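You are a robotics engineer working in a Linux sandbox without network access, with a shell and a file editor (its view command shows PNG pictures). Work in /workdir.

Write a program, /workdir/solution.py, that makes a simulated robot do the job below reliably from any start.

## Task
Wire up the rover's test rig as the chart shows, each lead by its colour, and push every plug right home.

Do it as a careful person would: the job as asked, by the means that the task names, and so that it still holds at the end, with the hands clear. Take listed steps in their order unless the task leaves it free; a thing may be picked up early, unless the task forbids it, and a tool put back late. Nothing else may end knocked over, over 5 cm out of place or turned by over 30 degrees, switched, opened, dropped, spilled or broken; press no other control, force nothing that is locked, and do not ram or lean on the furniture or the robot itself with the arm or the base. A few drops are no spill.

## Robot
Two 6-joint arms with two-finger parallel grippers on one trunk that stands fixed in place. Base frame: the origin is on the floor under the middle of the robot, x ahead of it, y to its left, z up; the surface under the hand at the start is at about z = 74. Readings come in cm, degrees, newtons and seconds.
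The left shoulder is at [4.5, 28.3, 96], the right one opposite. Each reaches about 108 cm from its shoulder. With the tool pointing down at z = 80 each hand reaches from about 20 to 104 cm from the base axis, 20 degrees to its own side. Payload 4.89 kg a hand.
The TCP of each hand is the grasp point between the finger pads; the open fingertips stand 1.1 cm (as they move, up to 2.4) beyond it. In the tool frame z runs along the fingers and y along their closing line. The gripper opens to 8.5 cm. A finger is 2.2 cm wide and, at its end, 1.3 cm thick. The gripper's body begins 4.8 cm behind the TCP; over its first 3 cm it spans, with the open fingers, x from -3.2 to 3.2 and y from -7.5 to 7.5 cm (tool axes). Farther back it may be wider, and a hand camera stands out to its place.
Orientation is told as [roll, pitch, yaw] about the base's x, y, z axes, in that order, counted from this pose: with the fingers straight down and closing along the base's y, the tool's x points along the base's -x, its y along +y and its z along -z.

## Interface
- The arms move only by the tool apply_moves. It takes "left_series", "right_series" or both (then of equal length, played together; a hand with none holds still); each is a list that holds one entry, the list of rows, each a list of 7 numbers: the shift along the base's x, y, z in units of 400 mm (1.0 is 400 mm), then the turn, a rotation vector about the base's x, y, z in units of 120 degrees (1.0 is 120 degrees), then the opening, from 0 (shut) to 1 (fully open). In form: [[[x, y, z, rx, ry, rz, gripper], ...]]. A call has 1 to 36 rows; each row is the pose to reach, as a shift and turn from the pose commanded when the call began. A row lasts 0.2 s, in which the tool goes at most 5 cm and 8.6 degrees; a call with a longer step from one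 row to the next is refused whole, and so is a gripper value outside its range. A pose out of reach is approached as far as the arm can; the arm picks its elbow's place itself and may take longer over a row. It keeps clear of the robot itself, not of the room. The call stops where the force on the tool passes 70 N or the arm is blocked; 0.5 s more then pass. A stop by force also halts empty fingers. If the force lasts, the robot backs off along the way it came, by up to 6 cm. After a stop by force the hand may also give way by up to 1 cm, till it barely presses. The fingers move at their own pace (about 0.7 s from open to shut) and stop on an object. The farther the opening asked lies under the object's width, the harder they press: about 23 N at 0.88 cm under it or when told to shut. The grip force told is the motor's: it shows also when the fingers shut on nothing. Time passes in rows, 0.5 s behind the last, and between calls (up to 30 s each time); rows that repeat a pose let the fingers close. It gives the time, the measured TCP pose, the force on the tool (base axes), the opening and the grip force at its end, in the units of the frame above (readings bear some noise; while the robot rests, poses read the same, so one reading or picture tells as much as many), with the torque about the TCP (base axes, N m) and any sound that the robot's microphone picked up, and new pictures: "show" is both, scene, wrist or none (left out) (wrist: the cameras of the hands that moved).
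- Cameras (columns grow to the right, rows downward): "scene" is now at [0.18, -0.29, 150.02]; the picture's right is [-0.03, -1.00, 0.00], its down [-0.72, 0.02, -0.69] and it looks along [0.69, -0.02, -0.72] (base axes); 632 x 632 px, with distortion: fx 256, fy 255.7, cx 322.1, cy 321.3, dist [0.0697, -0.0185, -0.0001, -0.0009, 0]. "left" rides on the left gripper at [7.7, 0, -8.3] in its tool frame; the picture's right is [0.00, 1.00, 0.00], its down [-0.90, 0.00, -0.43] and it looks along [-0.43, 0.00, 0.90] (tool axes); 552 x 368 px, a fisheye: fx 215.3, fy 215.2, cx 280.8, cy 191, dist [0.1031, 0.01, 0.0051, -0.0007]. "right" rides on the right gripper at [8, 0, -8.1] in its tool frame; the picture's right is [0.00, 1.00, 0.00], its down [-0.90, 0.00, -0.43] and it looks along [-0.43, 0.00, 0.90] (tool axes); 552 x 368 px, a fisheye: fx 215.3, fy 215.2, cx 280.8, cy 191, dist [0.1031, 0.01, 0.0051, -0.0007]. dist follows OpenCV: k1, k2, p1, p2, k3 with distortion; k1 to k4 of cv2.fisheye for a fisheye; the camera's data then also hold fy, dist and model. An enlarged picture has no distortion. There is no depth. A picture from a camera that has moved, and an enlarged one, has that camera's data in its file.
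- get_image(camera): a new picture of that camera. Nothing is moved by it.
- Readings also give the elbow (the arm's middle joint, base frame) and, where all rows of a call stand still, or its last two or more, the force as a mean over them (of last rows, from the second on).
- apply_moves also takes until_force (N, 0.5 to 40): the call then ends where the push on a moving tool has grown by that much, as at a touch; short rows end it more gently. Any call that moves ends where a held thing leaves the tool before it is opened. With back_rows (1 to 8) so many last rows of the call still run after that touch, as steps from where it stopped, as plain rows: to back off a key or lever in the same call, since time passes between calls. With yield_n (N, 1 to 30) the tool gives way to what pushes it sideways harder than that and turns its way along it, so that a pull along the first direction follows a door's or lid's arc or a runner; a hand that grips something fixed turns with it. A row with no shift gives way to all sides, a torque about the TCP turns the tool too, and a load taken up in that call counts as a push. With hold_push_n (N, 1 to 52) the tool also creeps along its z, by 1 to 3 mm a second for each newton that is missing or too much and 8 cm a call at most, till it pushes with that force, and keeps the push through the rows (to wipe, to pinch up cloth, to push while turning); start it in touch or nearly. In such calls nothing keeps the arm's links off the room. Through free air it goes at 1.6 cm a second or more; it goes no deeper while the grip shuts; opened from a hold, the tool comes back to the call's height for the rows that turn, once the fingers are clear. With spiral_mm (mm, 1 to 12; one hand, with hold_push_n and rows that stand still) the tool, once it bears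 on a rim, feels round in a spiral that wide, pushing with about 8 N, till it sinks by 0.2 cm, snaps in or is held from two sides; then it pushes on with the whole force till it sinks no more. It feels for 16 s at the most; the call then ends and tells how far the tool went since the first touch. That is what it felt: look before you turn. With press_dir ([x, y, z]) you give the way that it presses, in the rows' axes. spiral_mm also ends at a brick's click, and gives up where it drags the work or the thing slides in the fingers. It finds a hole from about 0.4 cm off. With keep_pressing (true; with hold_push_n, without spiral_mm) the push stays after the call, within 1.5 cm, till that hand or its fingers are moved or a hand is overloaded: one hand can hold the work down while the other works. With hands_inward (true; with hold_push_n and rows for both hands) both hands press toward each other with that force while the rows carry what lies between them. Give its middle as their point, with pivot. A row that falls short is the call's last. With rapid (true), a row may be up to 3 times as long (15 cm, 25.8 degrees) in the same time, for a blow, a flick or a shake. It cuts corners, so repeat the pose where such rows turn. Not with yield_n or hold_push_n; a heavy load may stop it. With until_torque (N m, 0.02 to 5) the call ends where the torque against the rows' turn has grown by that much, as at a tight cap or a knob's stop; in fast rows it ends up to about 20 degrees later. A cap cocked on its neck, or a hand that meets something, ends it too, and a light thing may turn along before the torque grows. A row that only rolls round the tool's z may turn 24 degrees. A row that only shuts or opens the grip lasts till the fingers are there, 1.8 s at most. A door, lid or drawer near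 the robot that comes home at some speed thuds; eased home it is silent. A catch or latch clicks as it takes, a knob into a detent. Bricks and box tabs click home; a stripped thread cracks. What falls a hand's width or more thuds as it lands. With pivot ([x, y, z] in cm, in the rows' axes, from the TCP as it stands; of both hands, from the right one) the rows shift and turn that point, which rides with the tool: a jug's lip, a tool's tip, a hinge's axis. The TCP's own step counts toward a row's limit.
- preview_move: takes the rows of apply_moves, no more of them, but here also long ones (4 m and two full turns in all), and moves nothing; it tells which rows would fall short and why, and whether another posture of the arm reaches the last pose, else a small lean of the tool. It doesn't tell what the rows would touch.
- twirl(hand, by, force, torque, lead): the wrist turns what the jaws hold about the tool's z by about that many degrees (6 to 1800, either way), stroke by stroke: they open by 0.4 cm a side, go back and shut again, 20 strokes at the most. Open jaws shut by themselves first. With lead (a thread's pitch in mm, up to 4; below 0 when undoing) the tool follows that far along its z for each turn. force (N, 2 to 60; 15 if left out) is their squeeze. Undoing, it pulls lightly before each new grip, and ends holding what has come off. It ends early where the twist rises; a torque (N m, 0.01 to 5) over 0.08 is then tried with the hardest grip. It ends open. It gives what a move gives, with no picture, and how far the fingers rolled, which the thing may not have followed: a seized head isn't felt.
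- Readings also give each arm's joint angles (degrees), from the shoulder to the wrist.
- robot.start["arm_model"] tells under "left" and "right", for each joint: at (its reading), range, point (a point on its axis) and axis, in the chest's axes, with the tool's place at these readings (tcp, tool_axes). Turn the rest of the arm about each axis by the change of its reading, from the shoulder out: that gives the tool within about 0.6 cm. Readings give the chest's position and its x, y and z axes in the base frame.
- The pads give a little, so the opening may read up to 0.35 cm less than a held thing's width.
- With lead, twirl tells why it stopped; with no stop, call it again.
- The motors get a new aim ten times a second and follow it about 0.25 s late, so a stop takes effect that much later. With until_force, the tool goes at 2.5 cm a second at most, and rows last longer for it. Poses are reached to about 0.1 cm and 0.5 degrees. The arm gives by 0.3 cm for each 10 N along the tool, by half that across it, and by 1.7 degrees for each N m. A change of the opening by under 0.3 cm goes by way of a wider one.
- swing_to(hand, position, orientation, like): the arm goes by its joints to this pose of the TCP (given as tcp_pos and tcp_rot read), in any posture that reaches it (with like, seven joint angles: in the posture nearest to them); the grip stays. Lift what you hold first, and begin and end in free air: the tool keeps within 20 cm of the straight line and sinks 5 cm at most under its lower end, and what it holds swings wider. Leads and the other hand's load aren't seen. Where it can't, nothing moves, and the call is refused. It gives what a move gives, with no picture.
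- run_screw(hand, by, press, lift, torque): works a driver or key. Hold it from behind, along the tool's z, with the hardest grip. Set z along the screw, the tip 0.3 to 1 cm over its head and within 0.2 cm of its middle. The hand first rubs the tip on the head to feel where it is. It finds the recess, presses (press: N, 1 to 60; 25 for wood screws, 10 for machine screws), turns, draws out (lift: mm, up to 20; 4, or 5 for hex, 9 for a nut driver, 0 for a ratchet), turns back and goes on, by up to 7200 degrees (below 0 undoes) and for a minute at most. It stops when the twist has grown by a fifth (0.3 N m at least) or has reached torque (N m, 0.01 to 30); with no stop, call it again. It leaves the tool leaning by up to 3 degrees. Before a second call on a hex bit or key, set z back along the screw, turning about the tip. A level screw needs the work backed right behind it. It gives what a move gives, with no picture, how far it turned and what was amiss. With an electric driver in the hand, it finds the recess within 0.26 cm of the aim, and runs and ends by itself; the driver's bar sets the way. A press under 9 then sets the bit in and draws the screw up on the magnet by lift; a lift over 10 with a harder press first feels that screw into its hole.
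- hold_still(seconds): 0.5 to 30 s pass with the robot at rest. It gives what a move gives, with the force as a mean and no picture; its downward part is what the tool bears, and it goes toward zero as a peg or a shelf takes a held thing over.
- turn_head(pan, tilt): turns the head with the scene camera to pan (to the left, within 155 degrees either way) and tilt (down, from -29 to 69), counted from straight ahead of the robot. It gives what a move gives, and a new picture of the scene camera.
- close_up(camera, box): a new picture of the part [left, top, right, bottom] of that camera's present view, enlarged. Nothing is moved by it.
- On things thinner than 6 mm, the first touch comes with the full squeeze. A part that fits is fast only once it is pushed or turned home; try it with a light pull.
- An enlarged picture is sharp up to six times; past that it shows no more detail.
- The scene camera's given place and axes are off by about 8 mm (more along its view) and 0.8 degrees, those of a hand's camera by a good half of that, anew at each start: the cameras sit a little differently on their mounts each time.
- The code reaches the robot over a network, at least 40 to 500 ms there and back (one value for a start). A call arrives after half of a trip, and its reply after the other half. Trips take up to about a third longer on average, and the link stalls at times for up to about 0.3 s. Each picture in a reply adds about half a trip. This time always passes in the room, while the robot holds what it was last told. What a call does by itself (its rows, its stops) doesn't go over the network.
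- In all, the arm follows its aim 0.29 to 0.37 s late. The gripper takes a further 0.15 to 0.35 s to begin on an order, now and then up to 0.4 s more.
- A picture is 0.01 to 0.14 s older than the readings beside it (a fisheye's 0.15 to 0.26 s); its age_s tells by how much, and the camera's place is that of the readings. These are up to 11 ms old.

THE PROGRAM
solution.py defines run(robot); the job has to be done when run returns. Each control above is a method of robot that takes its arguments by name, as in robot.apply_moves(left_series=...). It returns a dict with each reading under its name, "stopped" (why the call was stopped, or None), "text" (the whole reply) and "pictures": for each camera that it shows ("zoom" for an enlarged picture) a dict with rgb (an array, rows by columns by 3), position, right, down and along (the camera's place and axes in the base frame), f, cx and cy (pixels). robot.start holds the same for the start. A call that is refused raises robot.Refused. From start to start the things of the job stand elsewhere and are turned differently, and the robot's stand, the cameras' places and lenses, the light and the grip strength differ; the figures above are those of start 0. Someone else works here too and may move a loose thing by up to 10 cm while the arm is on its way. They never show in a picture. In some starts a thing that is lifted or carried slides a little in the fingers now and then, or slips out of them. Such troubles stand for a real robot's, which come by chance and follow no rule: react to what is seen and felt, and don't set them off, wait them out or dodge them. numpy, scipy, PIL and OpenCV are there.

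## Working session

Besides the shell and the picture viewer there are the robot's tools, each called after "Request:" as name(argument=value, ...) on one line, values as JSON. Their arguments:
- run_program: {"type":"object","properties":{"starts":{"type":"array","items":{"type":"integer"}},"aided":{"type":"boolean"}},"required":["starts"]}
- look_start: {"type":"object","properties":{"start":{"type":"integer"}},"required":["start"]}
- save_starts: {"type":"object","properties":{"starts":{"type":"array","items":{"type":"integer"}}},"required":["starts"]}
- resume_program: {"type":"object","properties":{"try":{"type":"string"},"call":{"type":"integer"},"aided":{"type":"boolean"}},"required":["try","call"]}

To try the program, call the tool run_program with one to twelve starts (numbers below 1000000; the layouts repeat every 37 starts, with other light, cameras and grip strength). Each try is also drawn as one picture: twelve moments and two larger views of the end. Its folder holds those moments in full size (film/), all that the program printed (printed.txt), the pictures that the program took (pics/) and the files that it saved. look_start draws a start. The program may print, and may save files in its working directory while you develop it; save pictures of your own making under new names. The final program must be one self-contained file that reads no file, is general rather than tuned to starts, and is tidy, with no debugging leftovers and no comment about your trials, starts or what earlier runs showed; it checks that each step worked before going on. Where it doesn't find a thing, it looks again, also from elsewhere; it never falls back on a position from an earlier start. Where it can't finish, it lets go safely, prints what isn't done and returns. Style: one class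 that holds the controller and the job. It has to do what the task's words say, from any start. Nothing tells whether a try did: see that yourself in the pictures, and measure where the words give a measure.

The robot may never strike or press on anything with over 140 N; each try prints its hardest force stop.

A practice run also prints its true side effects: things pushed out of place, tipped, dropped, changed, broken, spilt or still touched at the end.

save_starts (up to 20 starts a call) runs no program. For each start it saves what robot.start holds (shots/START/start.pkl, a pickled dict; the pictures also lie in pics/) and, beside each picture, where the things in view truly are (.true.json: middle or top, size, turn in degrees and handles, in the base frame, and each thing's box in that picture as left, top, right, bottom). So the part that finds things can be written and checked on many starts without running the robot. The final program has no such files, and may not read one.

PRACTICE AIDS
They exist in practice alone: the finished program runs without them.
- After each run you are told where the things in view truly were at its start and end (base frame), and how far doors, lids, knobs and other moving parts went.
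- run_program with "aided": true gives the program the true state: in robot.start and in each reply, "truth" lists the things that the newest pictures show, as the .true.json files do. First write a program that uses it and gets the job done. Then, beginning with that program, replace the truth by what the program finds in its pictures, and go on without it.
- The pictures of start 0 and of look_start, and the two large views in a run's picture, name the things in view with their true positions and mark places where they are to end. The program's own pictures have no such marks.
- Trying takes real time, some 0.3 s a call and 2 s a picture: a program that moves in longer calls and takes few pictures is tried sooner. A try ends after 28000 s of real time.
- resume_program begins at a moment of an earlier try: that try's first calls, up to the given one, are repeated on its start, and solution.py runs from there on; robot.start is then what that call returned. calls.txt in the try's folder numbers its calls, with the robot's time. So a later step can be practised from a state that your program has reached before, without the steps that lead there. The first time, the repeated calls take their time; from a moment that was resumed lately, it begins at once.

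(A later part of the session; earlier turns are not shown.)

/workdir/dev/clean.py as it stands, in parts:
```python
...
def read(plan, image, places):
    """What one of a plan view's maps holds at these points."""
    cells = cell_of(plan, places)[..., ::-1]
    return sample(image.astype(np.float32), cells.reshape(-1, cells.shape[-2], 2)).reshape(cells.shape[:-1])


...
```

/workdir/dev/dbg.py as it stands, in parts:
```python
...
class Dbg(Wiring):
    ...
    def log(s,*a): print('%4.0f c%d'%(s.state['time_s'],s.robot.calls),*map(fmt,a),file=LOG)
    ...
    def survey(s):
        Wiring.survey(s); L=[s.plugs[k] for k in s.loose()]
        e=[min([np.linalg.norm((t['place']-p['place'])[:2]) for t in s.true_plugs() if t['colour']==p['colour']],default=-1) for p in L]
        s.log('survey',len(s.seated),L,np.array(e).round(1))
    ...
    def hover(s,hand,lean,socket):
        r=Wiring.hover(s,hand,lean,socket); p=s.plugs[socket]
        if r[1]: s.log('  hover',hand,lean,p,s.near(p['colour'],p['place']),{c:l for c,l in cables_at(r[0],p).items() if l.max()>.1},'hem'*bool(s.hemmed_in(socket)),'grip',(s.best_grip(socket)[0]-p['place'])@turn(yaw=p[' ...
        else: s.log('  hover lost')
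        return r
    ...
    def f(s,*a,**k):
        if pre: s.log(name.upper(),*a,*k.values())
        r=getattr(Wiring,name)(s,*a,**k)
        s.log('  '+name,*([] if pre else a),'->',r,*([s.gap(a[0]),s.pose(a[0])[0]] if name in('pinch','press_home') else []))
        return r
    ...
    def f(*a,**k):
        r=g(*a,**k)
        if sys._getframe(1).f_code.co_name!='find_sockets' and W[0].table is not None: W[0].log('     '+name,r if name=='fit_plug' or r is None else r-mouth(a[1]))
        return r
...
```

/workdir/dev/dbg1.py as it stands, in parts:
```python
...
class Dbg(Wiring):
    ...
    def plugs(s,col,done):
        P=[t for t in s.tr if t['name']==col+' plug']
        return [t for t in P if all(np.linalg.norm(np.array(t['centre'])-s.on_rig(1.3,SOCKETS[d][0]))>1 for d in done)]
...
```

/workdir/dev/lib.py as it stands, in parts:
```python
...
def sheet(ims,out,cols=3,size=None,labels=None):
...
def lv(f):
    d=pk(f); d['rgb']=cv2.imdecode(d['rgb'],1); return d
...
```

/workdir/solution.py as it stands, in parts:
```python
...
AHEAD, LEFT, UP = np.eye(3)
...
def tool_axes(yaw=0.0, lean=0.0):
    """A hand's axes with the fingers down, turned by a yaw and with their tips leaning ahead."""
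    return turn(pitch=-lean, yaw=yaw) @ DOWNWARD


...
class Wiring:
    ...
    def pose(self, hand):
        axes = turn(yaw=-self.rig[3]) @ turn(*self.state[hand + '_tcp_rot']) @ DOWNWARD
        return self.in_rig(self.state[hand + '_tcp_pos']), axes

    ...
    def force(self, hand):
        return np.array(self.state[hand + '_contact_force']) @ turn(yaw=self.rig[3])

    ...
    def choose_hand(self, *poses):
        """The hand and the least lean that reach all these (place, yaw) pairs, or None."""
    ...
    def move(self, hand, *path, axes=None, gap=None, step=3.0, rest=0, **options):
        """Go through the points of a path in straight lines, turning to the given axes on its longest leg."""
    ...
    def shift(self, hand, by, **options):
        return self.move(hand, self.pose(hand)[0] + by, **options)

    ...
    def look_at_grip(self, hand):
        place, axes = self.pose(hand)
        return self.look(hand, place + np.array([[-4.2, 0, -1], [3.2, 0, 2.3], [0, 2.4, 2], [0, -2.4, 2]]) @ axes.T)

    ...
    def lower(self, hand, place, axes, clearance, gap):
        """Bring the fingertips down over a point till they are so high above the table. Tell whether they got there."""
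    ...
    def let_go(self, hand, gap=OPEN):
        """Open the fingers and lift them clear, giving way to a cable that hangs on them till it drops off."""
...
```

```bash
cd /workdir/dev; cat see.py
```

```text
def hsv(rgb, grey):
    """Hue, saturation and brightness in a light in which the table, of the given colour, is neutral and 1 bright."""
    return cv2.split(cv2.cvtColor(((rgb + 2.0) / grey).astype(np.float32), cv2.COLOR_RGB2HSV))


def paint(hue, saturation, value, colour):
    """How surely each pixel shows a coloured lead."""
    middle, spread, half = PAINT[colour]
    return (ramp(abs((hue - middle + 180) % 360 - 180), spread, 0.65 * spread)
            * ramp(saturation, half - 0.16, half + 0.16) * ramp(value, 0.12, 0.25)).astype(np.float32)


def disc(radius):
    return cv2.getStructuringElement(cv2.MORPH_ELLIPSE, (2 * int(radius + 0.5) + 1,) * 2)


def plan_view(view, low, high, cell):
    """The table between two corners as seen from above, with maps of each lead and of its cable alone."""
    low = np.asarray(low, float)
    grid = points(np.arange(low[0], high[0], cell)[:, None], np.arange(low[1], high[1], cell), BODY[2])
    pixels = project(view, np.minimum(grid, [-0.8, np.inf, np.inf]))
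    rgb = sample(view['rgb'], pixels)
    seen = np.pad((inside(view, pixels) & (grid[..., 0] < -0.8))[1:-1, 1:-1], 1)
    bare = seen & (rgb.min(-1) > 0.5 * rgb.max(-1))
    grey = np.median(rgb[bare] if bare.any() else rgb[0], axis=0) + 2.0
    hue, saturation, value = hsv(rgb, grey)
    tint = {colour: paint(hue, saturation, value, colour) * seen for colour in PAINT}
    table = cv2.resize(np.where((saturation < 0.25) & (value > 0.5), value, 1).astype(np.float32), None,
                       fx=cell / 0.25, fy=cell / 0.25, interpolation=cv2.INTER_AREA)
    level = np.maximum(percentile_filter(table, 55, 25), cv2.morphologyEx(table, cv2.MORPH_OPEN, disc(6)))
    pale = ramp(saturation, 0.28, 0.16) * seen
    bright = value / cv2.resize(level, value.shape[::-1])
    tint['white'] = (pale * ramp(bright, 1.05, 1.25)).astype(np.float32)
    thin = lambda image: cv2.morphologyEx(image, cv2.MORPH_TOPHAT, disc(0.4 / cell))
    cable = {colour: thin(tint[colour]) for colour in PAINT}
    cable['white'] = (pale * ramp(bright, 0.95, 1.1) * ramp(thin(bright), 0.12, 0.28)).astype(np.float32)
    return dict(tint=tint, cable=cable, seen=seen, grid=grid, low=low, cell=cell, grey=grey, eye=view['position'])


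def cell_of(plan, places):
    """Row and column at which points show in a plan view."""
    rays = np.asarray(places, float) - plan['eye']
    flat = plan['eye'] + rays * (BODY[2] - plan['eye'][2]) / rays[..., 2:]
    return (flat[..., :2] - plan['low']) / plan['cell']


def read(plan, image, places):
    """What one of a plan view's maps holds at these points."""
    cells = cell_of(plan, places)[..., ::-1]
    return sample(image.astype(np.float32), cells.reshape(-1, cells.shape[-2], 2)).reshape(cells.shape[:-1])


def zone(along, across, height, step=0.1):
    """Points that fill a level rectangle."""
    return points(np.arange(along[0], along[1] + 0.01, step)[:, None], np.arange(across[0], across[1] + 0.01, step),
                  height).reshape(-1, 3)


def put(shape, place, yaw):
    """Points turned by a yaw and set over a place on the table."""
    return shape @ turn(yaw=yaw).T + np.asarray(place) * [1, 1, 0]


def plug_masks(plan, place, yaw, origin, size):
    """Where a level plug's body, strain relief, first piece of cable and top show in a part of a plan view."""
    angles = np.arange(12) * np.pi / 6
    ring = lambda x, r, z=0.0: points(x, r * np.cos(angles), z + r * np.sin(angles))
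    body = np.vstack([CORNERS * (BODY - 0.1 * (1 - axis)) for axis in np.eye(3)])
    parts = (body, np.vstack([ring(-1.5, 0.42), ring(-2.5, 0.3)]), np.vstack([ring(-2.5, 0.19), ring(-3.6, 0.19, -0.1)]),
             body[body[:, 2] > 0])
    masks = np.zeros((4, *size), np.uint8)
    for mask, part in zip(masks, parts):
        corners = cell_of(plan, put(part + place[2] * UP, place, yaw)) - origin
        cv2.fillConvexPoly(mask, cv2.convexHull(np.int32(np.round(corners[:, ::-1] * 16))), 1, shift=4)
    return masks


def match_plug(plan, tint, colour, around, reach, yaws):
    """The lying plug that best explains a colour's map near a place."""
    cell = plan['cell']
    pad, span = int(4.2 / cell), int(reach / cell)
    middle = cell_of(plan, around)
    patch = cv2.getRectSubPix(tint, (2 * (pad + span) + 1,) * 2, tuple(middle[::-1]))
    best = dict(score=-np.inf)
    for yaw in yaws:
        masks = plug_masks(plan, around, yaw, middle - pad, (2 * pad + 1,) * 2)
        body, whole = masks[3 if colour == 'white' else 0], masks.max(0)  # white sides are as dull as the table
        tail, ring = whole - masks[0], cv2.dilate(masks[:2].max(0), disc(0.4 / cell)) * (1 - whole)
        kernel = 0.75 * body / body.sum() + 0.25 * tail / max(tail.sum(), 1) - 0.7 * ring / ring.sum()
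        score = cv2.matchTemplate(patch, kernel.astype(np.float32), cv2.TM_CCORR)
        if score.max() > best['score']:
            top = np.array(np.unravel_index(np.argmax(score), score.shape))
            best = dict(score=float(score.max()), colour=colour, yaw=(yaw + 180.0) % 360 - 180,
                        place=around + points(*(top - span) * cell, 0))
    return best


def foreign(plan, colour):
    """Where a plan view shows leads of any other colour."""
    return np.max([tint for other, tint in plan['tint'].items() if other != colour], axis=0)


def find_plugs(plan, colour, seated):
    """The plugs of one colour in a plan view, but for those in the given sockets, the surest first."""
    tint, tried, found = plan['tint'][colour], np.ones(plan['seen'].shape, np.uint8), []
    for socket in seated.intersection(CHART[colour]):
        tint = tint * (1 - cv2.dilate(plug_masks(plan, seat(socket), 0, 0, tint.shape)[:2].max(0), disc(0.2 / plan['cell'])))
    hidden = cv2.dilate(foreign(plan, colour), disc(0.12 / plan['cell']))
    tint = np.maximum(tint, np.minimum(cv2.morphologyEx(tint, cv2.MORPH_CLOSE, disc(0.6 / plan['cell'])), 0.8 * hidden))
    while len(found) < 2 and np.count_nonzero(tried == 0) * plan['cell']**2 < 25:
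        blobs = cv2.blur(tint, (int(1.7 / plan['cell']) | 1,) * 2) * tried
        i, j = np.unravel_index(np.argmax(blobs), blobs.shape)
        if blobs[i, j] < 0.4:
            break
        cv2.circle(tried, (int(j), int(i)), int(1.1 / plan['cell']), 0, -1)
        plug = match_plug(plan, tint, colour, plan['grid'][i, j], 1.3, range(0, 360, 12))
        plug = match_plug(plan, tint, colour, plug['place'], 0.4, plug['yaw'] + np.arange(-9, 10, 3))
        if plug['score'] > 0.42:
            found.append(plug)
            tint *= 1 - plug_masks(plan, plug['place'], plug['yaw'], 0, tint.shape).max(0)
    return sorted(found, key=lambda plug: -plug['score'])


def plug_edges():
    """Points on a plug's outline as seen from behind and above: core point, direction, outward side and radius."""
    r = 0.13
    x, y, z = BODY - r
    edges = [[x, v, z, *LEFT, 1, 0, 1, r] for v in np.linspace(-0.7, 0.7, 12)]
    for side in (-1, 1):
        edges += [[u, side * y, z, *AHEAD, 0, side, 0, r] for u in np.linspace(-1.3, 1.3, 7)]
        edges += [[-x, side * y, w, *UP, 0, side, 0, r] for w in np.linspace(-0.45, 0.45, 4)]
        edges += [[-x, side * v, -z, *LEFT, -1, 0, -1, r] for v in np.linspace(0.5, 0.75, 5)]
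        edges += [[-1.5 - u, 0, 0, *AHEAD, 0, side, 0, 0.42 - 0.12 * u] for u in np.linspace(0.45, 0.95, 5)]
        edges += [[-2.5, side * v, -np.sqrt(0.09 - v * v), *LEFT, -1, 0, -1, 0] for v in (0.23, 0.25)]
    return np.array(edges, float)


def edge_image(view, colour, grey):
    """Each pixel's brightness and how surely it has a lead's colour."""
    rgb = cv2.GaussianBlur(view['rgb'].astype(np.float32), (0, 0), 1.0)
    hue, saturation, value = hsv(rgb, grey)
    own = ramp(saturation, 0.45, 0.25) if colour == 'white' else paint(hue, saturation, value, colour)
    return np.dstack([np.log(rgb @ [0.3, 0.55, 0.15] + 4), own]).astype(np.float32)


def outline_fit(view, image, colour, places, axes):
    """For many poses of a plug, how much of its outline lies on edges of the picture."""
    edges = plug_edges()
    core, along, outward = (edges[:, k:k + 3] @ axes.transpose(0, 2, 1) for k in (0, 3, 6))
    core = core + places[:, None]
    normal = np.cross(along, core - view['position'])
    normal *= (np.sign((normal * outward).sum(-1)) / np.linalg.norm(normal, axis=-1))[..., None]
    rim = project(view, core + normal * edges[:, 9:])
    slope = project(view, core + normal * (edges[:, 9:] + 0.1)) - rim
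    deep, within, without, far = (sample(image, rim + share * slope) for share in (-1, -0.25, 0.25, 1))
    step = np.tanh(abs(within - without)[..., 0] / 0.16)
    contrast = step if colour == 'white' else (deep - far)[..., 1]
    return (deep[..., 1] * (0.6 * step + 0.4 * contrast)).mean(1)


def fit_plug(view, colour, grey, place, axes, spread, pivot=0.0):
    """Refine a plug's pose on a picture. spread tells how far it may be off: along its own axes, then about them,
    turning round a pivot so far ahead of its middle."""
    image = edge_image(view, colour, grey)
    random = np.random.default_rng(0)
    free = np.array(spread) > 0
    count = 60 * 2**free.sum()
    pool = np.vstack([np.zeros(6), random.normal(size=(5 * count, 6)) * random.uniform(0.15, 1.2, (5 * count, 1))])
    for scale in (0.3, 0.2, 0.12, 0.07, 0.04, 0.02, 0):
        change = pool * spread
        turned = axes @ Rotation.from_rotvec(change[:, 3:], degrees=True).as_matrix()
        places = place + change[:, :3] @ axes.T + pivot * (axes[:, 0] - turned[:, :, 0])
        fit = outline_fit(view, image, colour, places, turned)
        order = np.argsort(0.03 * np.log1p(4 * (pool[:, free]**2).sum(1)) - fit)
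        best = pool[order[:1 + int(0.1 * count * scale)]]
        pool = np.vstack([best, best[random.integers(len(best), size=count)] + scale * random.normal(size=(count, 6))])
    return dict(place=places[order[0]], axes=turned[order[0]], change=change[order[0]], fit=float(fit[order[0]]))


def socket_response(view, socket, reach, cell):
    """How well a socket's outline fits at each place of the face around the expected one."""
    half = np.array(MOUTH[LEAD[socket]]) / 2
    pad, span = int(0.85 / cell), int(reach / cell)
    u, v = np.meshgrid(*[np.arange(-pad, pad + 1) * cell] * 2)
    depth = np.hypot(u, v) - half[0] if half[0] == half[1] else np.maximum(abs(u) - half[0], abs(v) - half[1])
    kernel = depth * np.exp(-0.5 * (depth / max(0.04, 1.2 * cell))**2)
    kernel /= np.where(kernel > 0, kernel[kernel > 0].sum(), -kernel[kernel < 0].sum())
    steps = np.arange(-pad - span, pad + span + 1) * cell
    pixels = project(view, mouth(socket) + points(0, steps, steps[:, None]))
    face = np.log(sample(view['rgb'], pixels).astype(np.float32) @ np.float32([0.3, 0.55, 0.15]) + 8)
    return cv2.matchTemplate(face, kernel.astype(np.float32), cv2.TM_CCORR)


def find_socket(view, socket, reach, least=0.25):
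    """Where a view shows an empty socket's middle, or None."""
    cell = 0.02
    score = socket_response(view, socket, reach, cell)
    top = peak(score)
    if top is None or score.max() < least:
        return None
    up, along = (top - len(score) // 2) * cell
    return mouth(socket) + [0, along, up]


def find_sockets(view, reach, least):
    """The pixels of the sockets in a view whose camera may be off by so much."""
    shown = [socket for socket in SOCKETS if inside(view, project(view, mouth(socket)), 25)]
    if not shown:
        return {}
    middle = np.mean([mouth(socket) for socket in shown], axis=0)
    cell, best = 0.06, (0.0, view)
    for yaw in np.arange(-4.5, 4.6, 1.5) if reach > 1.5 else [0]:
        for depth in np.arange(-reach, reach + 0.1, 0.4):
            moved = from_rig(view, np.r_[middle - turn(yaw=yaw) @ middle - depth * AHEAD, yaw])
            score = cv2.blur(sum(np.clip(cv2.dilate(socket_response(moved, socket, reach, cell), np.ones((3, 3))), 0, 0.6)
                                 for socket in shown), (3, 3))
            if score.max() > best[0]:
                up, along = (np.array(np.unravel_index(np.argmax(score), score.shape)) - len(score) // 2) * cell
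                best = (score.max(), dict(moved, position=moved['position'] - [0, along, up]))
    found = {socket: find_socket(best[1], socket, 0.3, least) for socket in shown}
    return {socket: project(best[1], place) for socket, place in found.items() if place is not None}


def spot_rig(view):
    """The rig's rough pose (x, y, z, yaw) from its orange controller and azure camera unit, or None."""
    cell, best = 0.5, (1.5, None)

    def mean(image, x0, x1, y0, y1):
        blurred = cv2.blur(image.astype(np.float32), (int((y1 - y0) / cell), int((x1 - x0) / cell)))
        return np.roll(blurred, (-round((x0 + x1) / 2 / cell), -round((y0 + y1) / 2 / cell)), (0, 1))

    for yaw in range(-24, 25, 3):
        grid = points(np.arange(50, 125, cell)[:, None], np.arange(-60, 60, cell), TABLE_Z) @ turn(yaw=yaw).T
        r, g, b = np.moveaxis(sample(view['rgb'], project(view, grid)).astype(np.float32) + 6, -1, 0)
        orange = ramp(np.log(r / b), 0.6, 1.0) * (r > 1.25 * g) * (g > 1.15 * b)
        azure = ramp(np.log(b / r), 0.1, 0.35)
        score = (mean(orange, 0, 2, -10, 10) + mean(orange, 0, 7, -10, 10) - mean(orange, -2, 0, -10, 10)
                 - mean(orange, 0, 4, -13, -10) - mean(orange, 0, 4, 10, 13) + mean(azure, 0, 5, 11.5, 17.5))
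        if score.max() > best[0]:
            best = (score.max(), np.r_[grid[np.unravel_index(np.argmax(score), score.shape)], yaw])
    return best[1]


def around(plan, plug, maps):
    """Maps of the leads in a plan view, with a loose plug itself taken out."""
    body = cv2.dilate(plug_masks(plan, plug['place'], plug['yaw'], 0, plan['seen'].shape).max(0), disc(0.2 / plan['cell']))
    return {colour: image * (1 - body) if colour == plug['colour'] else image for colour, image in plan[maps].items()}


def cables_at(plan, plug):
    """For each lead, how many cm of its cable lie on a plug, and how many where the fingers come down."""
    area = lambda image, shape: read(plan, image, put(shape, plug['place'], plug['yaw'])).sum() * 0.01 / 0.38
    top, side = zone((-1.3, 1.3), (-0.7, 0.7), 1.35), zone((-1.4, 3.6), (1.1, 3.2), 1.2)
    return {colour: np.array([area(cable, top), area(cable, side) + area(cable, side * [1, -1, 1])])
            for colour, cable in around(plan, plug, 'cable').items()}


def way_in(plan, plug, solids):
    """The nearest place, in a plug's own axes, where shut fingers can come down to its top without meeting a lead."""
    leads = [*around(plan, plug, 'cable').values(), *(around(plan, plug, 'tint')[colour] for colour in PAINT)]
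    offsets = zone((-1.5, 2.5), (-3, 3), 0, 0.25)
    fingers = put(offsets[:, None] + zone((-1.4, 1.4), (-1.6, 1.6), 1.7), plug['place'], plug['yaw'])
    cost = (read(plan, np.max(leads, axis=0), fingers).mean(1) + 0.008 * np.linalg.norm(offsets, axis=1)
            + 0.008 * np.maximum(-offsets[:, 0], 0))
    cost += [slack(place, plug['yaw'], 0, solids) < 0 for place in put(offsets, plug['place'], plug['yaw'])]
    return offsets[np.argmin(cost)]


def trace_cable(plan, plug):
    """Points half a cm apart along a loose plug's cable, each with the yaw that leads back to the plug."""
    own, hidden = plan['tint'][plug['colour']], foreign(plan, plug['colour'])
    image = np.maximum(cv2.blur(own, (int(0.3 / plan['cell']) | 1,) * 2), 0.4 * hidden)
    courses = [(-swing / 180, [(put(np.array([-2.5, 0, 0.65]), plug['place'], plug['yaw'] + swing), plug['yaw'] + swing)])
               for swing in (0, 180)]
    bends = np.arange(-18, 19, 3)
    for step in range(34):
        longer = []
        for score, course in courses:
            place, yaw = course[-1]
            angles = np.radians(yaw + bends)
            ends = points(place[0] - 0.5 * np.cos(angles), place[1] - 0.5 * np.sin(angles), max(0.2, 0.6 - 0.05 * step))
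            gains = read(plan, image, ends) - (bends / 30)**2
            longer += [(score + gain, course + [(end, yaw + bend)]) for gain, end, bend in zip(gains, ends, bends)]
        distinct = {(*np.round(course[-1][0] / 0.2), course[-1][1] // 9): (score, course)
                    for score, course in sorted(longer, key=lambda entry: entry[0])}
        courses = sorted(distinct.values(), key=lambda entry: -entry[0])[:150]
    return [(place, (yaw + 180) % 360 - 180) for place, yaw in courses[0][1]]


def outgoing_strand(plan, colour):
    """Place and yaw of a lead's cable where it runs off the near side of a plan view, if one strand alone does so."""
    rows = plan['cable'][colour][np.int32((np.array([-24, -26, -28.5]) - plan['low'][0]) / plan['cell'])] > 0.3
    if (np.diff(rows[:2]).sum(1) != 2).any() or not rows[2].any():
        return None
    inner, outer = (plan['grid'][0, row, 1].mean() for row in rows[:2])
    return points(-25, (inner + outer) / 2, 0.2), np.degrees(np.arctan2(inner - outer, 2))


def distance(plug, other):
    return np.linalg.norm(plug['place'] - other['place'])


def slack(place, yaw, gap, solids):
    """How far fingers that come down round a place, with this yaw and opening, stay from the rig and from solid points."""
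    local = abs((solids - place) @ turn(yaw=yaw))
    from_rig_face = -place[0] - abs(turn(yaw=yaw)[0, :2]) @ [1.6, 3.1 + gap / 2]
    return np.maximum(local[:, 0] - 1.1, local[:, 1] - 1.3 - gap / 2).min(initial=from_rig_face)


def crowding(socket, plug):
    """How much a plug in this socket threatens to hem in a loose plug, which may yet be dragged a few cm."""
    x, y, _ = plug['place']
    closely_set = abs(SOCKETS[socket]) < 10
    return (1 + closely_set) * ramp(x, -16, -8) * np.exp(-((y - SOCKETS[socket]) / 4.5)**2)


def covering(socket, plug):
    """How likely the cable from this socket, with both of its ends plugged in, is to run over a loose plug."""
    back = np.arange(4, 19, 0.5)
    drift = (SOCKETS[PARTNER[socket]] - SOCKETS[socket]) * np.interp(back, [5, 10, 16, 19], [0, 0.08, 0.27, 0.5])
    local = abs((points(-back, SOCKETS[socket] + drift, 0) - plug['place']) @ turn(yaw=plug['yaw']))
    clear = np.maximum(local[:, 0] - 1.8, local[:, 1] - 2.0)
    return np.max(0.5 - 0.5 * np.tanh(clear / np.interp(back, [6, 10, 16], [0.6, 1.2, 3])))
```

```bash
cd /workdir/dev; cat dbg.py; cat story.py; python3 story.py 025_start124 0:20
```

```text
import pickle, sys, traceback
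np.set_printoptions(precision=2,suppress=True,linewidth=250)
LOG=open('log.txt','w',buffering=1)
def fmt(a):
    if isinstance(a,dict):
        if 'tint' in a or 'rgb' in a: return '<pic>'
        if 'yaw' in a: return '%s%s y%.0f s%.2f'%(a['colour'][0],a['place'][:2],a['yaw'],a.get('score',9))
        if 'fit' in a: return 'fit%.2f %s'%(a['fit'],a['change'])
        return '{'+' '.join('%s:%s'%(k,fmt(v)) for k,v in a.items())+'}'
    if isinstance(a,(tuple,list)): return '('+' '.join(map(fmt,a))+')'
    if isinstance(a,np.ndarray) and a.size>12: return '<arr>'
    if isinstance(a,np.ndarray) and a.shape==(3,3): return 'R%s'%Rotation.from_matrix(a if a[2,2]>0 else a@DOWNWARD).as_euler('xyz',degrees=True).round(1)
    if isinstance(a,float): return '%.2f'%a
    return str(a)
class Spy:
    def __init__(s,robot,w): s.r=robot; s.w=w; s.start=robot.start; s.Refused=robot.Refused; s.calls=0
    def __getattr__(s,name):
        def call(**k):
            r=getattr(s.r,name)(**k); s.calls+=1
            if r.get('truth'): s.w.tr=r['truth']
            heard=[l for l in r['text'].split('\n') if l.startswith('heard')]
            if name=='apply_moves':
                h='left' if 'left_series' in k else 'right'; s.w.state.update(r)
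                opts={a:b for a,b in k.items() if 'series' not in a and a!='press_dir'}
                if r['stopped'] or heard or 'spiral_mm' in k or k.get('until_force',0)>9:
                    s.w.log('     mv',h[0],opts,s.w.pose(h),'F',s.w.force(h),'gap',s.w.gap(h),str(r['stopped'])[:110],*heard)
            return r
        return call
class Dbg(Wiring):
    n=0; tr=None; nf=[]
    def __init__(s,robot): Wiring.__init__(s,Spy(robot,s))
    def log(s,*a): print('%4.0f c%d'%(s.state['time_s'],s.robot.calls),*map(fmt,a),file=LOG)
    def true_plugs(s):
        out=[]
        for t in s.tr or []:
            if t['name'].endswith(' plug'):
                c=t['name'].split()[0]; y=t.get('yaw',0)+90
                out.append(dict(colour=c,yaw=y-s.rig[3],score=t.get('tilt',0),place=s.in_rig(np.array(t['centre'])+turn(yaw=y)[:,0]*(0.5-TIP[c]/2))))
        return out
    def near(s,c,p):
        T=[t for t in s.true_plugs() if t['colour']==c]
        if not T: return ''
        t=min(T,key=lambda t:np.linalg.norm(t['place']-p))
        return 'err%s tyaw%.0f tilt%.0f'%(p-t['place'],t['yaw'],t['score'])
    def look(s,camera,places):
        v=Wiring.look(s,camera,places); s.n+=1
        f=sys._getframe(1); tag=f.f_code.co_name
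        if tag in('look_at_grip','overlook'): tag=f.f_back.f_code.co_name
        d=dict(v,camera=camera,plugs=s.true_plugs(),tcp={h:s.pose(h) for h in SIDE},seated=set(s.seated),rig=s.rig,grey=dict(s.grey),rgb=cv2.imencode('.png',v['rgb'])[1])
        pickle.dump(d,open('%03d_%s.pkl'%(s.n,tag),'wb')); s.log('   pic',s.n,tag)
        return v
    def close_up(s,camera,places):
        v=Wiring.close_up(s,camera,places)
        if CALIB:
            s.n+=1; pickle.dump(dict(v,camera=camera,rig=s.rig.copy(),mount=dict(s.mount),rgb=cv2.imencode('.png',v['rgb'])[1]),open('%03d_sight.pkl'%s.n,'wb'))
        return v
    def wire(s):
        if not CALIB: Wiring.wire(s)
    def sight(s,camera,*a):
        r=Wiring.sight(s,camera,*a)
        if camera=='scene' or not r or CALIB: s.log('sight',camera,r,len(s.sightings[-1][2]) if r else 0,s.rig,s.mount)
        return r
    def survey(s):
        Wiring.survey(s); L=[s.plugs[k] for k in s.loose()]
        e=[min([np.linalg.norm((t['place']-p['place'])[:2]) for t in s.true_plugs() if t['colour']==p['colour']],default=-1) for p in L]
        s.log('survey',len(s.seated),L,np.array(e).round(1))
    def fetch(s,k):
        s.log('PLAN',(k,),s.plugs[k],{'risk':float(s.risk_to_partner(k)),'room':float(s.best_grip(k)[2])})
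        if THROW and PARTNER[k] in s.seated and k not in s.thrown and len(s.thrown)<1 and len(s.seated)>=2*(int(s.robot.start['right_tcp_pos'][0]*100)%5):
            s.thrown+=(k,); hand,lean=s.choose_hand((s.plugs[k]['place'],facing(s.plugs[k]['yaw'])))
            if s.grasp(hand,lean,k):
                y=SOCKETS[PARTNER[k]]+6*np.sign(SOCKETS[k]-SOCKETS[PARTNER[k]])
                s.travel(hand,points(-41,y,8),tool_axes(95*np.sign(SOCKETS[k]-SOCKETS[PARTNER[k]]),0),height=8,step=.5,until_force=5); s.let_go(hand,6)
            s.log('THROWN'); return False
        r=Wiring.fetch(s,k); s.log('  fetch ->',r); s.nf=s.nf+([] if r else [k]); return r
    def harm(s,a,b): return Wiring.harm(s,b,a) if STRESS else Wiring.harm(s,a,b)
    def push_again(s,k,anew):
        s.log('PUSH_AGAIN',k,anew); Wiring.push_again(s,k,anew or (RESEAT and k not in s.done)); s.done=s.done+(k,); s.log('  push_again ->',k in s.seated)
    done=(); thrown=()
    def endangered(s,k): return None if STRESS else Wiring.endangered(s,k)
    def hover(s,hand,lean,socket):
        r=Wiring.hover(s,hand,lean,socket); p=s.plugs[socket]
        if r[1]: s.log('  hover',hand,lean,p,s.near(p['colour'],p['place']),{c:l for c,l in cables_at(r[0],p).items() if l.max()>.1},'hem'*bool(s.hemmed_in(socket)),'grip',(s.best_grip(socket)[0]-p['place'])@turn(yaw=p['yaw']),float(s.best_grip(socket)[1]),float(s.best_grip(socket)[2]))
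        else: s.log('  hover lost')
        return r
    def refit(s,hand,colour,held,view):
        r=Wiring.refit(s,hand,colour,held,view); p,A=s.pose(hand)
        s.log('  refit',r,s.near(colour,p+A@r[0]) if r else '')
        return r
def _wrap(name,pre):
    def f(s,*a,**k):
        if pre: s.log(name.upper(),*a,*k.values())
        r=getattr(Wiring,name)(s,*a,**k)
        s.log('  '+name,*([] if pre else a),'->',r,*([s.gap(a[0]),s.pose(a[0])[0]] if name in('pinch','press_home') else []))
        return r
    setattr(Dbg,name,f)
for n in ('tow','brush','lay_down','topple','search','inspect','draw_back','unplug','pull','reel_in'): _wrap(n,1)
for n in ('pinch','free_spot','press_home'): _wrap(n,0)
def _wrapf(name):
    g=globals()[name]
    def f(*a,**k):
        r=g(*a,**k)
        if sys._getframe(1).f_code.co_name!='find_sockets' and W[0].table is not None: W[0].log('     '+name,r if name=='fit_plug' or r is None else r-mouth(a[1]))
        return r
    globals()[name]=f
W=[None]
_wrapf('fit_plug'); _wrapf('find_socket')
_way=way_in
def way_in(*a): r=_way(*a); W[0].log('   way',r); return r
STRESS=False
CALIB=False
RESEAT=False
THROW=True
MIX=False
def run(robot):
    global STRESS,THROW
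    if MIX: STRESS=int(robot.start['left_tcp_pos'][0]*100)%2==0; THROW=not STRESS
    if any(t['name']=='blue plug' and abs(t['centre'][0]-65.7)+abs(t['centre'][1]-15)<.3 for t in robot.start.get('truth') or []): THROW=False
    print('stress',STRESS,'throw',THROW)
    W[0]=w=Dbg(robot)
    try: w.do_job()
    except Exception: w.log(traceback.format_exc()); print(traceback.format_exc()[-600:]); return
    w.look('scene',points([0,0,-26,-26],[34,-42,34,-42],0))
    w.log('END',w.failures,[(t['colour'][0],t['place'],round(t['yaw']),t['score']) for t in w.true_plugs()])
    print('t=%.0f'%w.state['time_s'],w.nf)
exec(open('/workdir/dev/tl.py').read())
import glob
def ortho(v,low=(-27,-38),high=(4,30),cell=.14,z=.65):
    g=points(np.arange(low[0],high[0],cell)[:,None],np.arange(low[1],high[1],cell),z)
    return np.clip(sample(v['rgb'],project(v,g))[::-1,::-1]*1.4,0,255).astype(np.uint8)
if __name__=='__main__':
    F=sorted(glob.glob('/workdir/runs/%s/*_survey.pkl'%sys.argv[1]))+glob.glob('/workdir/runs/%s/*_run.pkl'%sys.argv[1])
    F=eval('F[%s]'%sys.argv[2]) if len(sys.argv)>2 else F
    sheet([ortho(lv(f)) for f in F],'/workdir/dev/o.png',cols=4,labels=[f.split('/')[-1][:3] for f in F])
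```

View /workdir/dev/o.png

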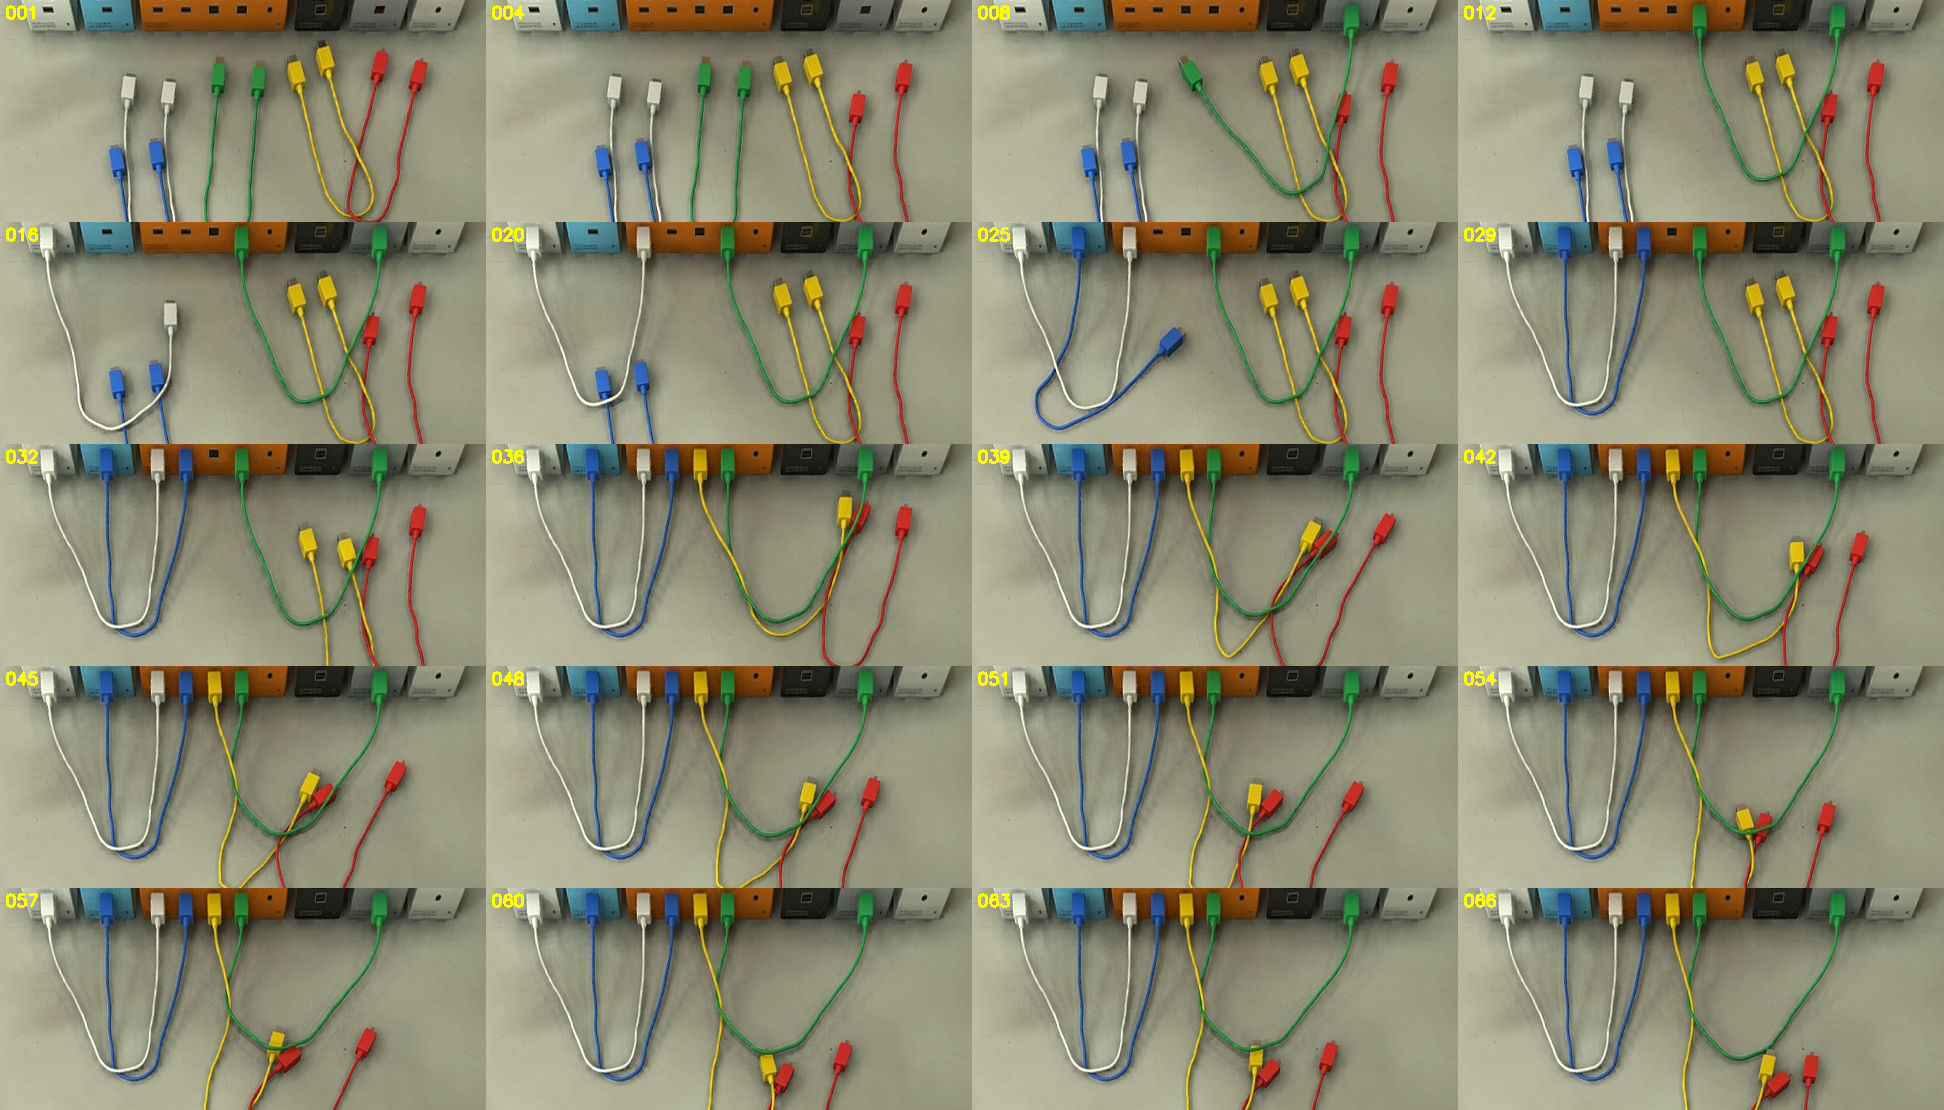

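```bash
cd /workdir/dev; cat mk.sh; cat ed.py; cat acts.py; cat tl.py; sed -i 's/^THROW=True/THROW=False/' dbg.py; ./mk.sh; cat >> ../solution.py <<'EOF'

def _wire(s):
    s.survey()
    for k,(socket,push,by,off) in enumerate((('12 V unit',3,(0,-4,0),0),('GPS unit',6,(0,4,0),0.5),('RADIO',4,(-3,2,0),0.5),('DRIVER unit',10,(-4,0,0),0),('CAM',2,(0,-4,0),-0.5),('RADIO unit',5,(0,-3,0),-0.7))):
        hand,lean=s.choose_hand((s.plugs[socket]['place'],0))
        s.hover(hand,lean,socket)
        p=s.plugs[socket]; before=p['place'].copy(); y0=p['yaw']
        axes=tool_axes(p['yaw'],lean)
        s.move(hand,gap=0)
        s.lower(hand,p['place']+off*LEFT,axes,1.3+0.25,0)
        s.shift(hand,-0.8*UP,step=0.1,until_force=2)
        s.log('touch',s.pose(hand),s.force(hand))
        s.shift(hand,np.array(by),step=0.25,hold_push_n=push)
        s.log('slid',s.pose(hand),s.force(hand),s.state['text'][:0])
        s.look_at_grip(hand)
        s.let_go(hand,0)
        s.survey()
        print(socket,lean,push,by,'moved',s.plugs[socket]['place']-before,s.plugs[socket]['yaw']-y0)
Dbg.wire=_wire
EOF
```

```text
#!/bin/bash
cd /workdir/dev
cat head.py see.py job.py > clean.py
if [ "$1" = clean ]; then cp clean.py ../solution.py; else cat clean.py dbg.py > ../solution.py; fi
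python3 -m pyflakes clean.py 2>/dev/null; python3 -c "import ast;ast.parse(open('../solution.py').read())"; awk 'length>125{print FILENAME": "FNR}' clean.py
def sub(path, old, new, count=1):
    s=open(path).read()
    assert s.count(old)>=1, (path, old[:60])
    open(path,'w').write(s.replace(old,new) if count==0 else s.replace(old,new,count))
def between(path, start, end, new):
    s=open(path).read(); i=s.index(start); j=s.index(end,i) if end else len(s)
    open(path,'w').write(s[:i]+new+s[j:])
J='job.py'
import sys,re
def acts(run):
    out=[]; cur=None
    for l in open('/workdir/runs/%s/log.txt'%run):
        m=re.search(r'pic (\d+) survey',l)
        if m: cur=[m.group(1)]; out.append(cur); continue
        if cur is None: continue
        b=re.sub(r' +',' ',l.split(None,2)[2].strip()) if len(l.split(None,2))>2 else ''
        if b.startswith('PLAN'): cur.append(re.sub(r'\[ ','[',b[5:]).replace(' None',''))
        elif b.startswith('hover'): cur.append('hov'+(b[b.index('{'):] if '{' in b else ' lost'))
        elif b.startswith('FETCH') and 'False' in b: cur.append(b)
        elif b.startswith(('UNPLUG','TOPPLE','SEARCH','DRAW_BACK','REEL','THROWN')): cur.append(b)
        elif b.startswith('way'): cur.append(b)
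        elif b.startswith('brush ->'): cur.append('brush='+b[9:10])
        elif b.startswith('TOW'): cur.append('TOW')
        elif b.startswith('tow ->'): cur.append('tow='+b[7:])
        elif b.startswith('pinch'): m=re.search(r'-> (\w+) ([\d.]+)',b); cur.append('p%s%s'%(m.group(1)[0],m.group(2)))
        elif b.startswith('free_spot'): cur.append('spot'+b[b.index('->')+2:].replace(' 0.65',''))
        elif b.startswith('inspect') and 'False' in b: cur.append('inspFalse')
        elif b.startswith('mv') and ('force:6' in b or 'force:30' in b or 'thud' in b or 'pop' in b or 'spiral' in b or 'force:8' in b):
            cur.append('<%s%s>'%(re.search(r'\{(.*?)\}',b).group(1).replace('until_force:','F'),''.join(' '+w for w in ('STOP'*('stopped' in b),'pop'*('pop' in b),'thud'*('thud' in b),'snap'*('snap' in b)) if w)))
        elif b.startswith('press_home'): cur.append('HOME' if 'True' in b else 'NOSNAP')
    return out
if __name__=='__main__':
    A=acts(sys.argv[1]); A=eval('A[%s]'%sys.argv[2]) if len(sys.argv)>2 else A
    for a in A: print(' '.join(a)[:330])
import sys; sys.path.insert(0,'/workdir/dev')
from lib import pk,lv,files,sheet
exec(open('/workdir/dev/head.py').read()); exec(open('/workdir/dev/see.py').read())
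np.set_printoptions(precision=2,suppress=True,linewidth=200)
def old(f):
    v=lv(f); rig=v['rig']-[0,0,2.9,0]; w=from_rig(v,rig); R=turn(yaw=rig[3])
    w['plugs']=[]
    for t in v['truth'] or []:
        if t['name'].endswith(' plug'):
            c=t['name'].split()[0]; y=t['yaw']+90
            w['plugs'].append(dict(colour=c,yaw=y-rig[3],place=(np.array(t['centre'])+turn(yaw=y)[:,0]*(0.5-TIP[c]/2)-rig[:3])@R,t=t))
    w['tcp']={h:((p-rig[:3])@R,R.T@A) for h,(p,A) in v['tcp'].items()}
    return w
RGB={'white':(255,255,255),'blue':(60,110,255),'yellow':(255,230,0),'green':(0,220,60),'red':(255,40,40)}
def tintim(plan): return np.clip(sum(plan['tint'][c][...,None]*np.array(RGB[c]) for c in RGB),0,255).astype(np.uint8)
def drawplug(im,plan,p,col=(255,0,255),k=1):
    R=turn(yaw=p['yaw']); q=cell_of(plan,p['place']+np.array([[-1.5,-.9,.65],[1.5,-.9,.65],[2.3,0,.65],[1.5,.9,.65],[-1.5,.9,.65]])@R.T)
    cv2.polylines(im,[np.int32(np.round(((q[:,::-1]+.5)*k-.5)*16))],True,col,1,cv2.LINE_AA,4)
def drawfit(v,p,col=(255,0,255),gain=1.5):
    im=np.clip(v['rgb']*gain,0,255).astype(np.uint8); e=plug_edges(); A=p['axes']
    core=p['place']+e[:,:3]@A.T; n=np.cross(e[:,3:6]@A.T,core-v['position']); n*=(np.sign((n*(e[:,6:9]@A.T)).sum(-1))/np.linalg.norm(n,axis=-1))[:,None]
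    for q in project(v,core+n*e[:,9:]): cv2.circle(im,tuple(np.int32(q*16)),24,col,-1,cv2.LINE_AA,4)
    return im
```

Request:
run_program(starts=[124], aided=true)

```text
start 124: the program ran to its end; ended at 320 s after 128 calls; force stops 0; side effects: none; picture: runs/026_start124/film.png
truly, at the start (base frame, cm): white lead middle [62.9, 10.7, 74.3]; white plug middle [75.6, 13.4, 74.6], turned -97.0 degrees; white plug middle [74.9, 7.8, 74.6], turned -97.0 degrees; blue lead middle [53.9, 10.2, 74.2]; blue plug middle [65.7, 15.0, 74.6], turned -80.0 degrees; blue plug middle [66.6, 9.5, 74.6], turned -80.0 degrees; yellow lead middle [66.9, -15.9, 74.4]; yellow plug middle [77.8, -10.0, 74.6], turned -75.0 degrees; yellow plug middle [79.9, -14.0, 74.6], turned -74.0 degrees; green lead middle [64.7, -0.8, 74.3]; green plug middle [77.6, 0.9, 74.6], turned -95.0 degrees; green plug middle [77.1, -4.7, 74.6], turned -95.0 degrees; red lead middle [66.3, -21.5, 74.3]; red plug middle [79.1, -21.6, 74.6], turned -102.0 degrees; red plug middle [77.8, -27.0, 74.6], turned -103.0 degrees
truly, at the end (base frame, cm): white lead middle [62.9, 10.6, 74.3]; white plug middle [75.7, 14.4, 74.6], turned -92.0 degrees; white plug middle [74.9, 7.7, 74.6], turned -93.0 degrees; blue lead middle [53.9, 10.1, 74.2]; blue plug middle [65.7, 15.0, 74.6], turned -80.0 degrees; blue plug middle [66.7, 8.8, 74.6], turned -83.0 degrees; yellow lead middle [65.9, -15.7, 74.4]; yellow plug middle [75.5, -8.1, 74.6], turned -74.0 degrees; yellow plug middle [79.8, -14.6, 74.6], turned -74.0 degrees; green lead middle [63.2, 0.2, 74.3]; green plug middle [77.6, 0.9, 74.6], turned -95.0 degrees; green plug middle [73.5, -4.9, 74.6], turned -94.0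 degrees; red lead middle [66.4, -22.5, 74.3]; red plug middle [79.1, -21.6, 74.6], turned -102.0 degrees; red plug middle [77.8, -30.0, 74.6], turned -111.0 degrees
stress False throw False
12 V unit 0 3 (0, -4, 0) moved [ 0.02 -2.95  0.  ] -6.921042449449901
GPS unit 0 6 (0, 4, 0) moved [0.28 1.12 0.  ] 8.03641623041734
RADIO 0 4 (-3, 2, 0) moved [-2.28  1.88  0.  ] 0.27992896762798836
DRIVER unit 0 10 (-4, 0, 0) moved [-3.62 -0.16  0.  ] 2.4624123047477138
CAM 0 2 (0, -4, 0) moved [ 0.   -0.81  0.  ] -3.4879750573927524
RADIO unit 0 5 (0, -3, 0) moved [ 0.19 -0.54  0.  ] -0.5354506488965356
Not done: white lead in GPS unit, blue lead in CAMERA unit, white lead in GPS, blue lead in CAM, yellow lead in RADIO, green lead in DRIVE, red lead in POWER, yellow lead in RADIO unit, green lead in DRIVER unit, red lead in 12 V unit
t=320 []
```

```bash
cd /workdir/dev; grep -E "touch|slid|mv" ../runs/026_start124/log.txt | cut -c1-200; cat > t31.py <<'EOF'
exec(open('/workdir/dev/tl.py').read())
import glob
F=sorted(glob.glob('/workdir/runs/%s/*_%s.pkl'%(sys.argv[1],sys.argv[2])))
sheet([np.clip(lv(f)['rgb']*1.4,0,255).astype(np.uint8) for f in F],'/workdir/dev/o.png',cols=3,labels=[f.split('/')[-1][:3] for f in F])
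EOF
python3 t31.py 026_start124 _wire
```

```text
  81 c38      mv r {until_force:2} ([ -6.63 -28.61   3.74] R[ -0.4  -0.1 -14. ]) F [-0.1 -0.1  0.9] gap 0.01 stopped in row 4 (right hand): the force on the tool changed by as much as was asked; the c
  81 c38 touch ([ -6.63 -28.61   3.74] R[ -0.4  -0.1 -14. ]) [-0.1 -0.1  0.9]
  85 c39 slid ([ -6.61 -32.48   3.76] R[ -0.3  -0.1 -14. ]) [-0.5  1.9  3.6] 
 115 c53      mv l {until_force:2} ([-8.82 12.41  3.75] R[-0.1 -0.1 -7.9]) F [-0.1  0.5  1.3] gap 0.00 stopped in row 3 (left hand): the force on the tool changed by as much as was asked; the commande
 115 c53 touch ([-8.82 12.41  3.75] R[-0.1 -0.1 -7.9]) [-0.1  0.5  1.3]
 119 c54 slid ([-8.83 16.44  2.71] R[-0.1 -0.1 -7.9]) [ 0.1  0.1 -0.1] 
 151 c68      mv r {until_force:2} ([ -6.7  -11.04   3.74] R[ 0.3  0.1 14.4]) F [0.8 0.5 0.6] gap 0.00 stopped in row 4 (right hand): the force on the tool changed by as much as was asked; the command
 151 c68 touch ([ -6.7  -11.04   3.74] R[ 0.3  0.1 14.4]) [0.8 0.5 0.6]
 155 c69 slid ([-9.61 -9.06  3.75] R[-0.  -0.3 14.4]) [ 1.8 -2.   3.7] 
 183 c81      mv r {until_force:2} ([-7.46 -6.14  3.74] R[-0.1  0.  -5.4]) F [ 0.4  1.  -0.5] gap 0.00 stopped in row 4 (right hand): the force on the tool changed by as much as was asked; the command
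 183 c81 touch ([-7.46 -6.14  3.74] R[-0.1  0.  -5.4]) [ 0.4  1.  -0.5]
 187 c82 slid ([-11.13  -6.24   3.75] R[ 0.1 -0.6 -5.5]) [ 6.    0.69 10.6 ] 
 218 c96      mv l {until_force:2} ([-17.85   7.53   3.75] R[ 0.  -0.1  9.4]) F [0.3 0.6 0.5] gap 0.01 stopped in row 6 (left hand): the force on the tool changed by as much as was asked; the commande
 218 c96 touch ([-17.85   7.53   3.75] R[ 0.  -0.1  9.4]) [0.3 0.6 0.5]
 222 c97 slid ([-17.77   3.55   3.29] R[-0.  -0.1  9.3]) [-0.7 -0.3 -1.1] 
 254 c111      mv r {until_force:2} ([ -4.61 -16.38   3.73] R[-0.2  0.  15.7]) F [0.4 0.4 0.6] gap 0.00 stopped in row 5 (right hand): the force on the tool changed by as much as was asked; the comman
 254 c111 touch ([ -4.61 -16.38   3.73] R[-0.2  0.  15.7]) [0.4 0.4 0.6]
 257 c112 slid ([ -4.58 -19.35   3.05] R[ 0.   0.3 15.7]) [ 0.4 -0.6  0.4] 
```

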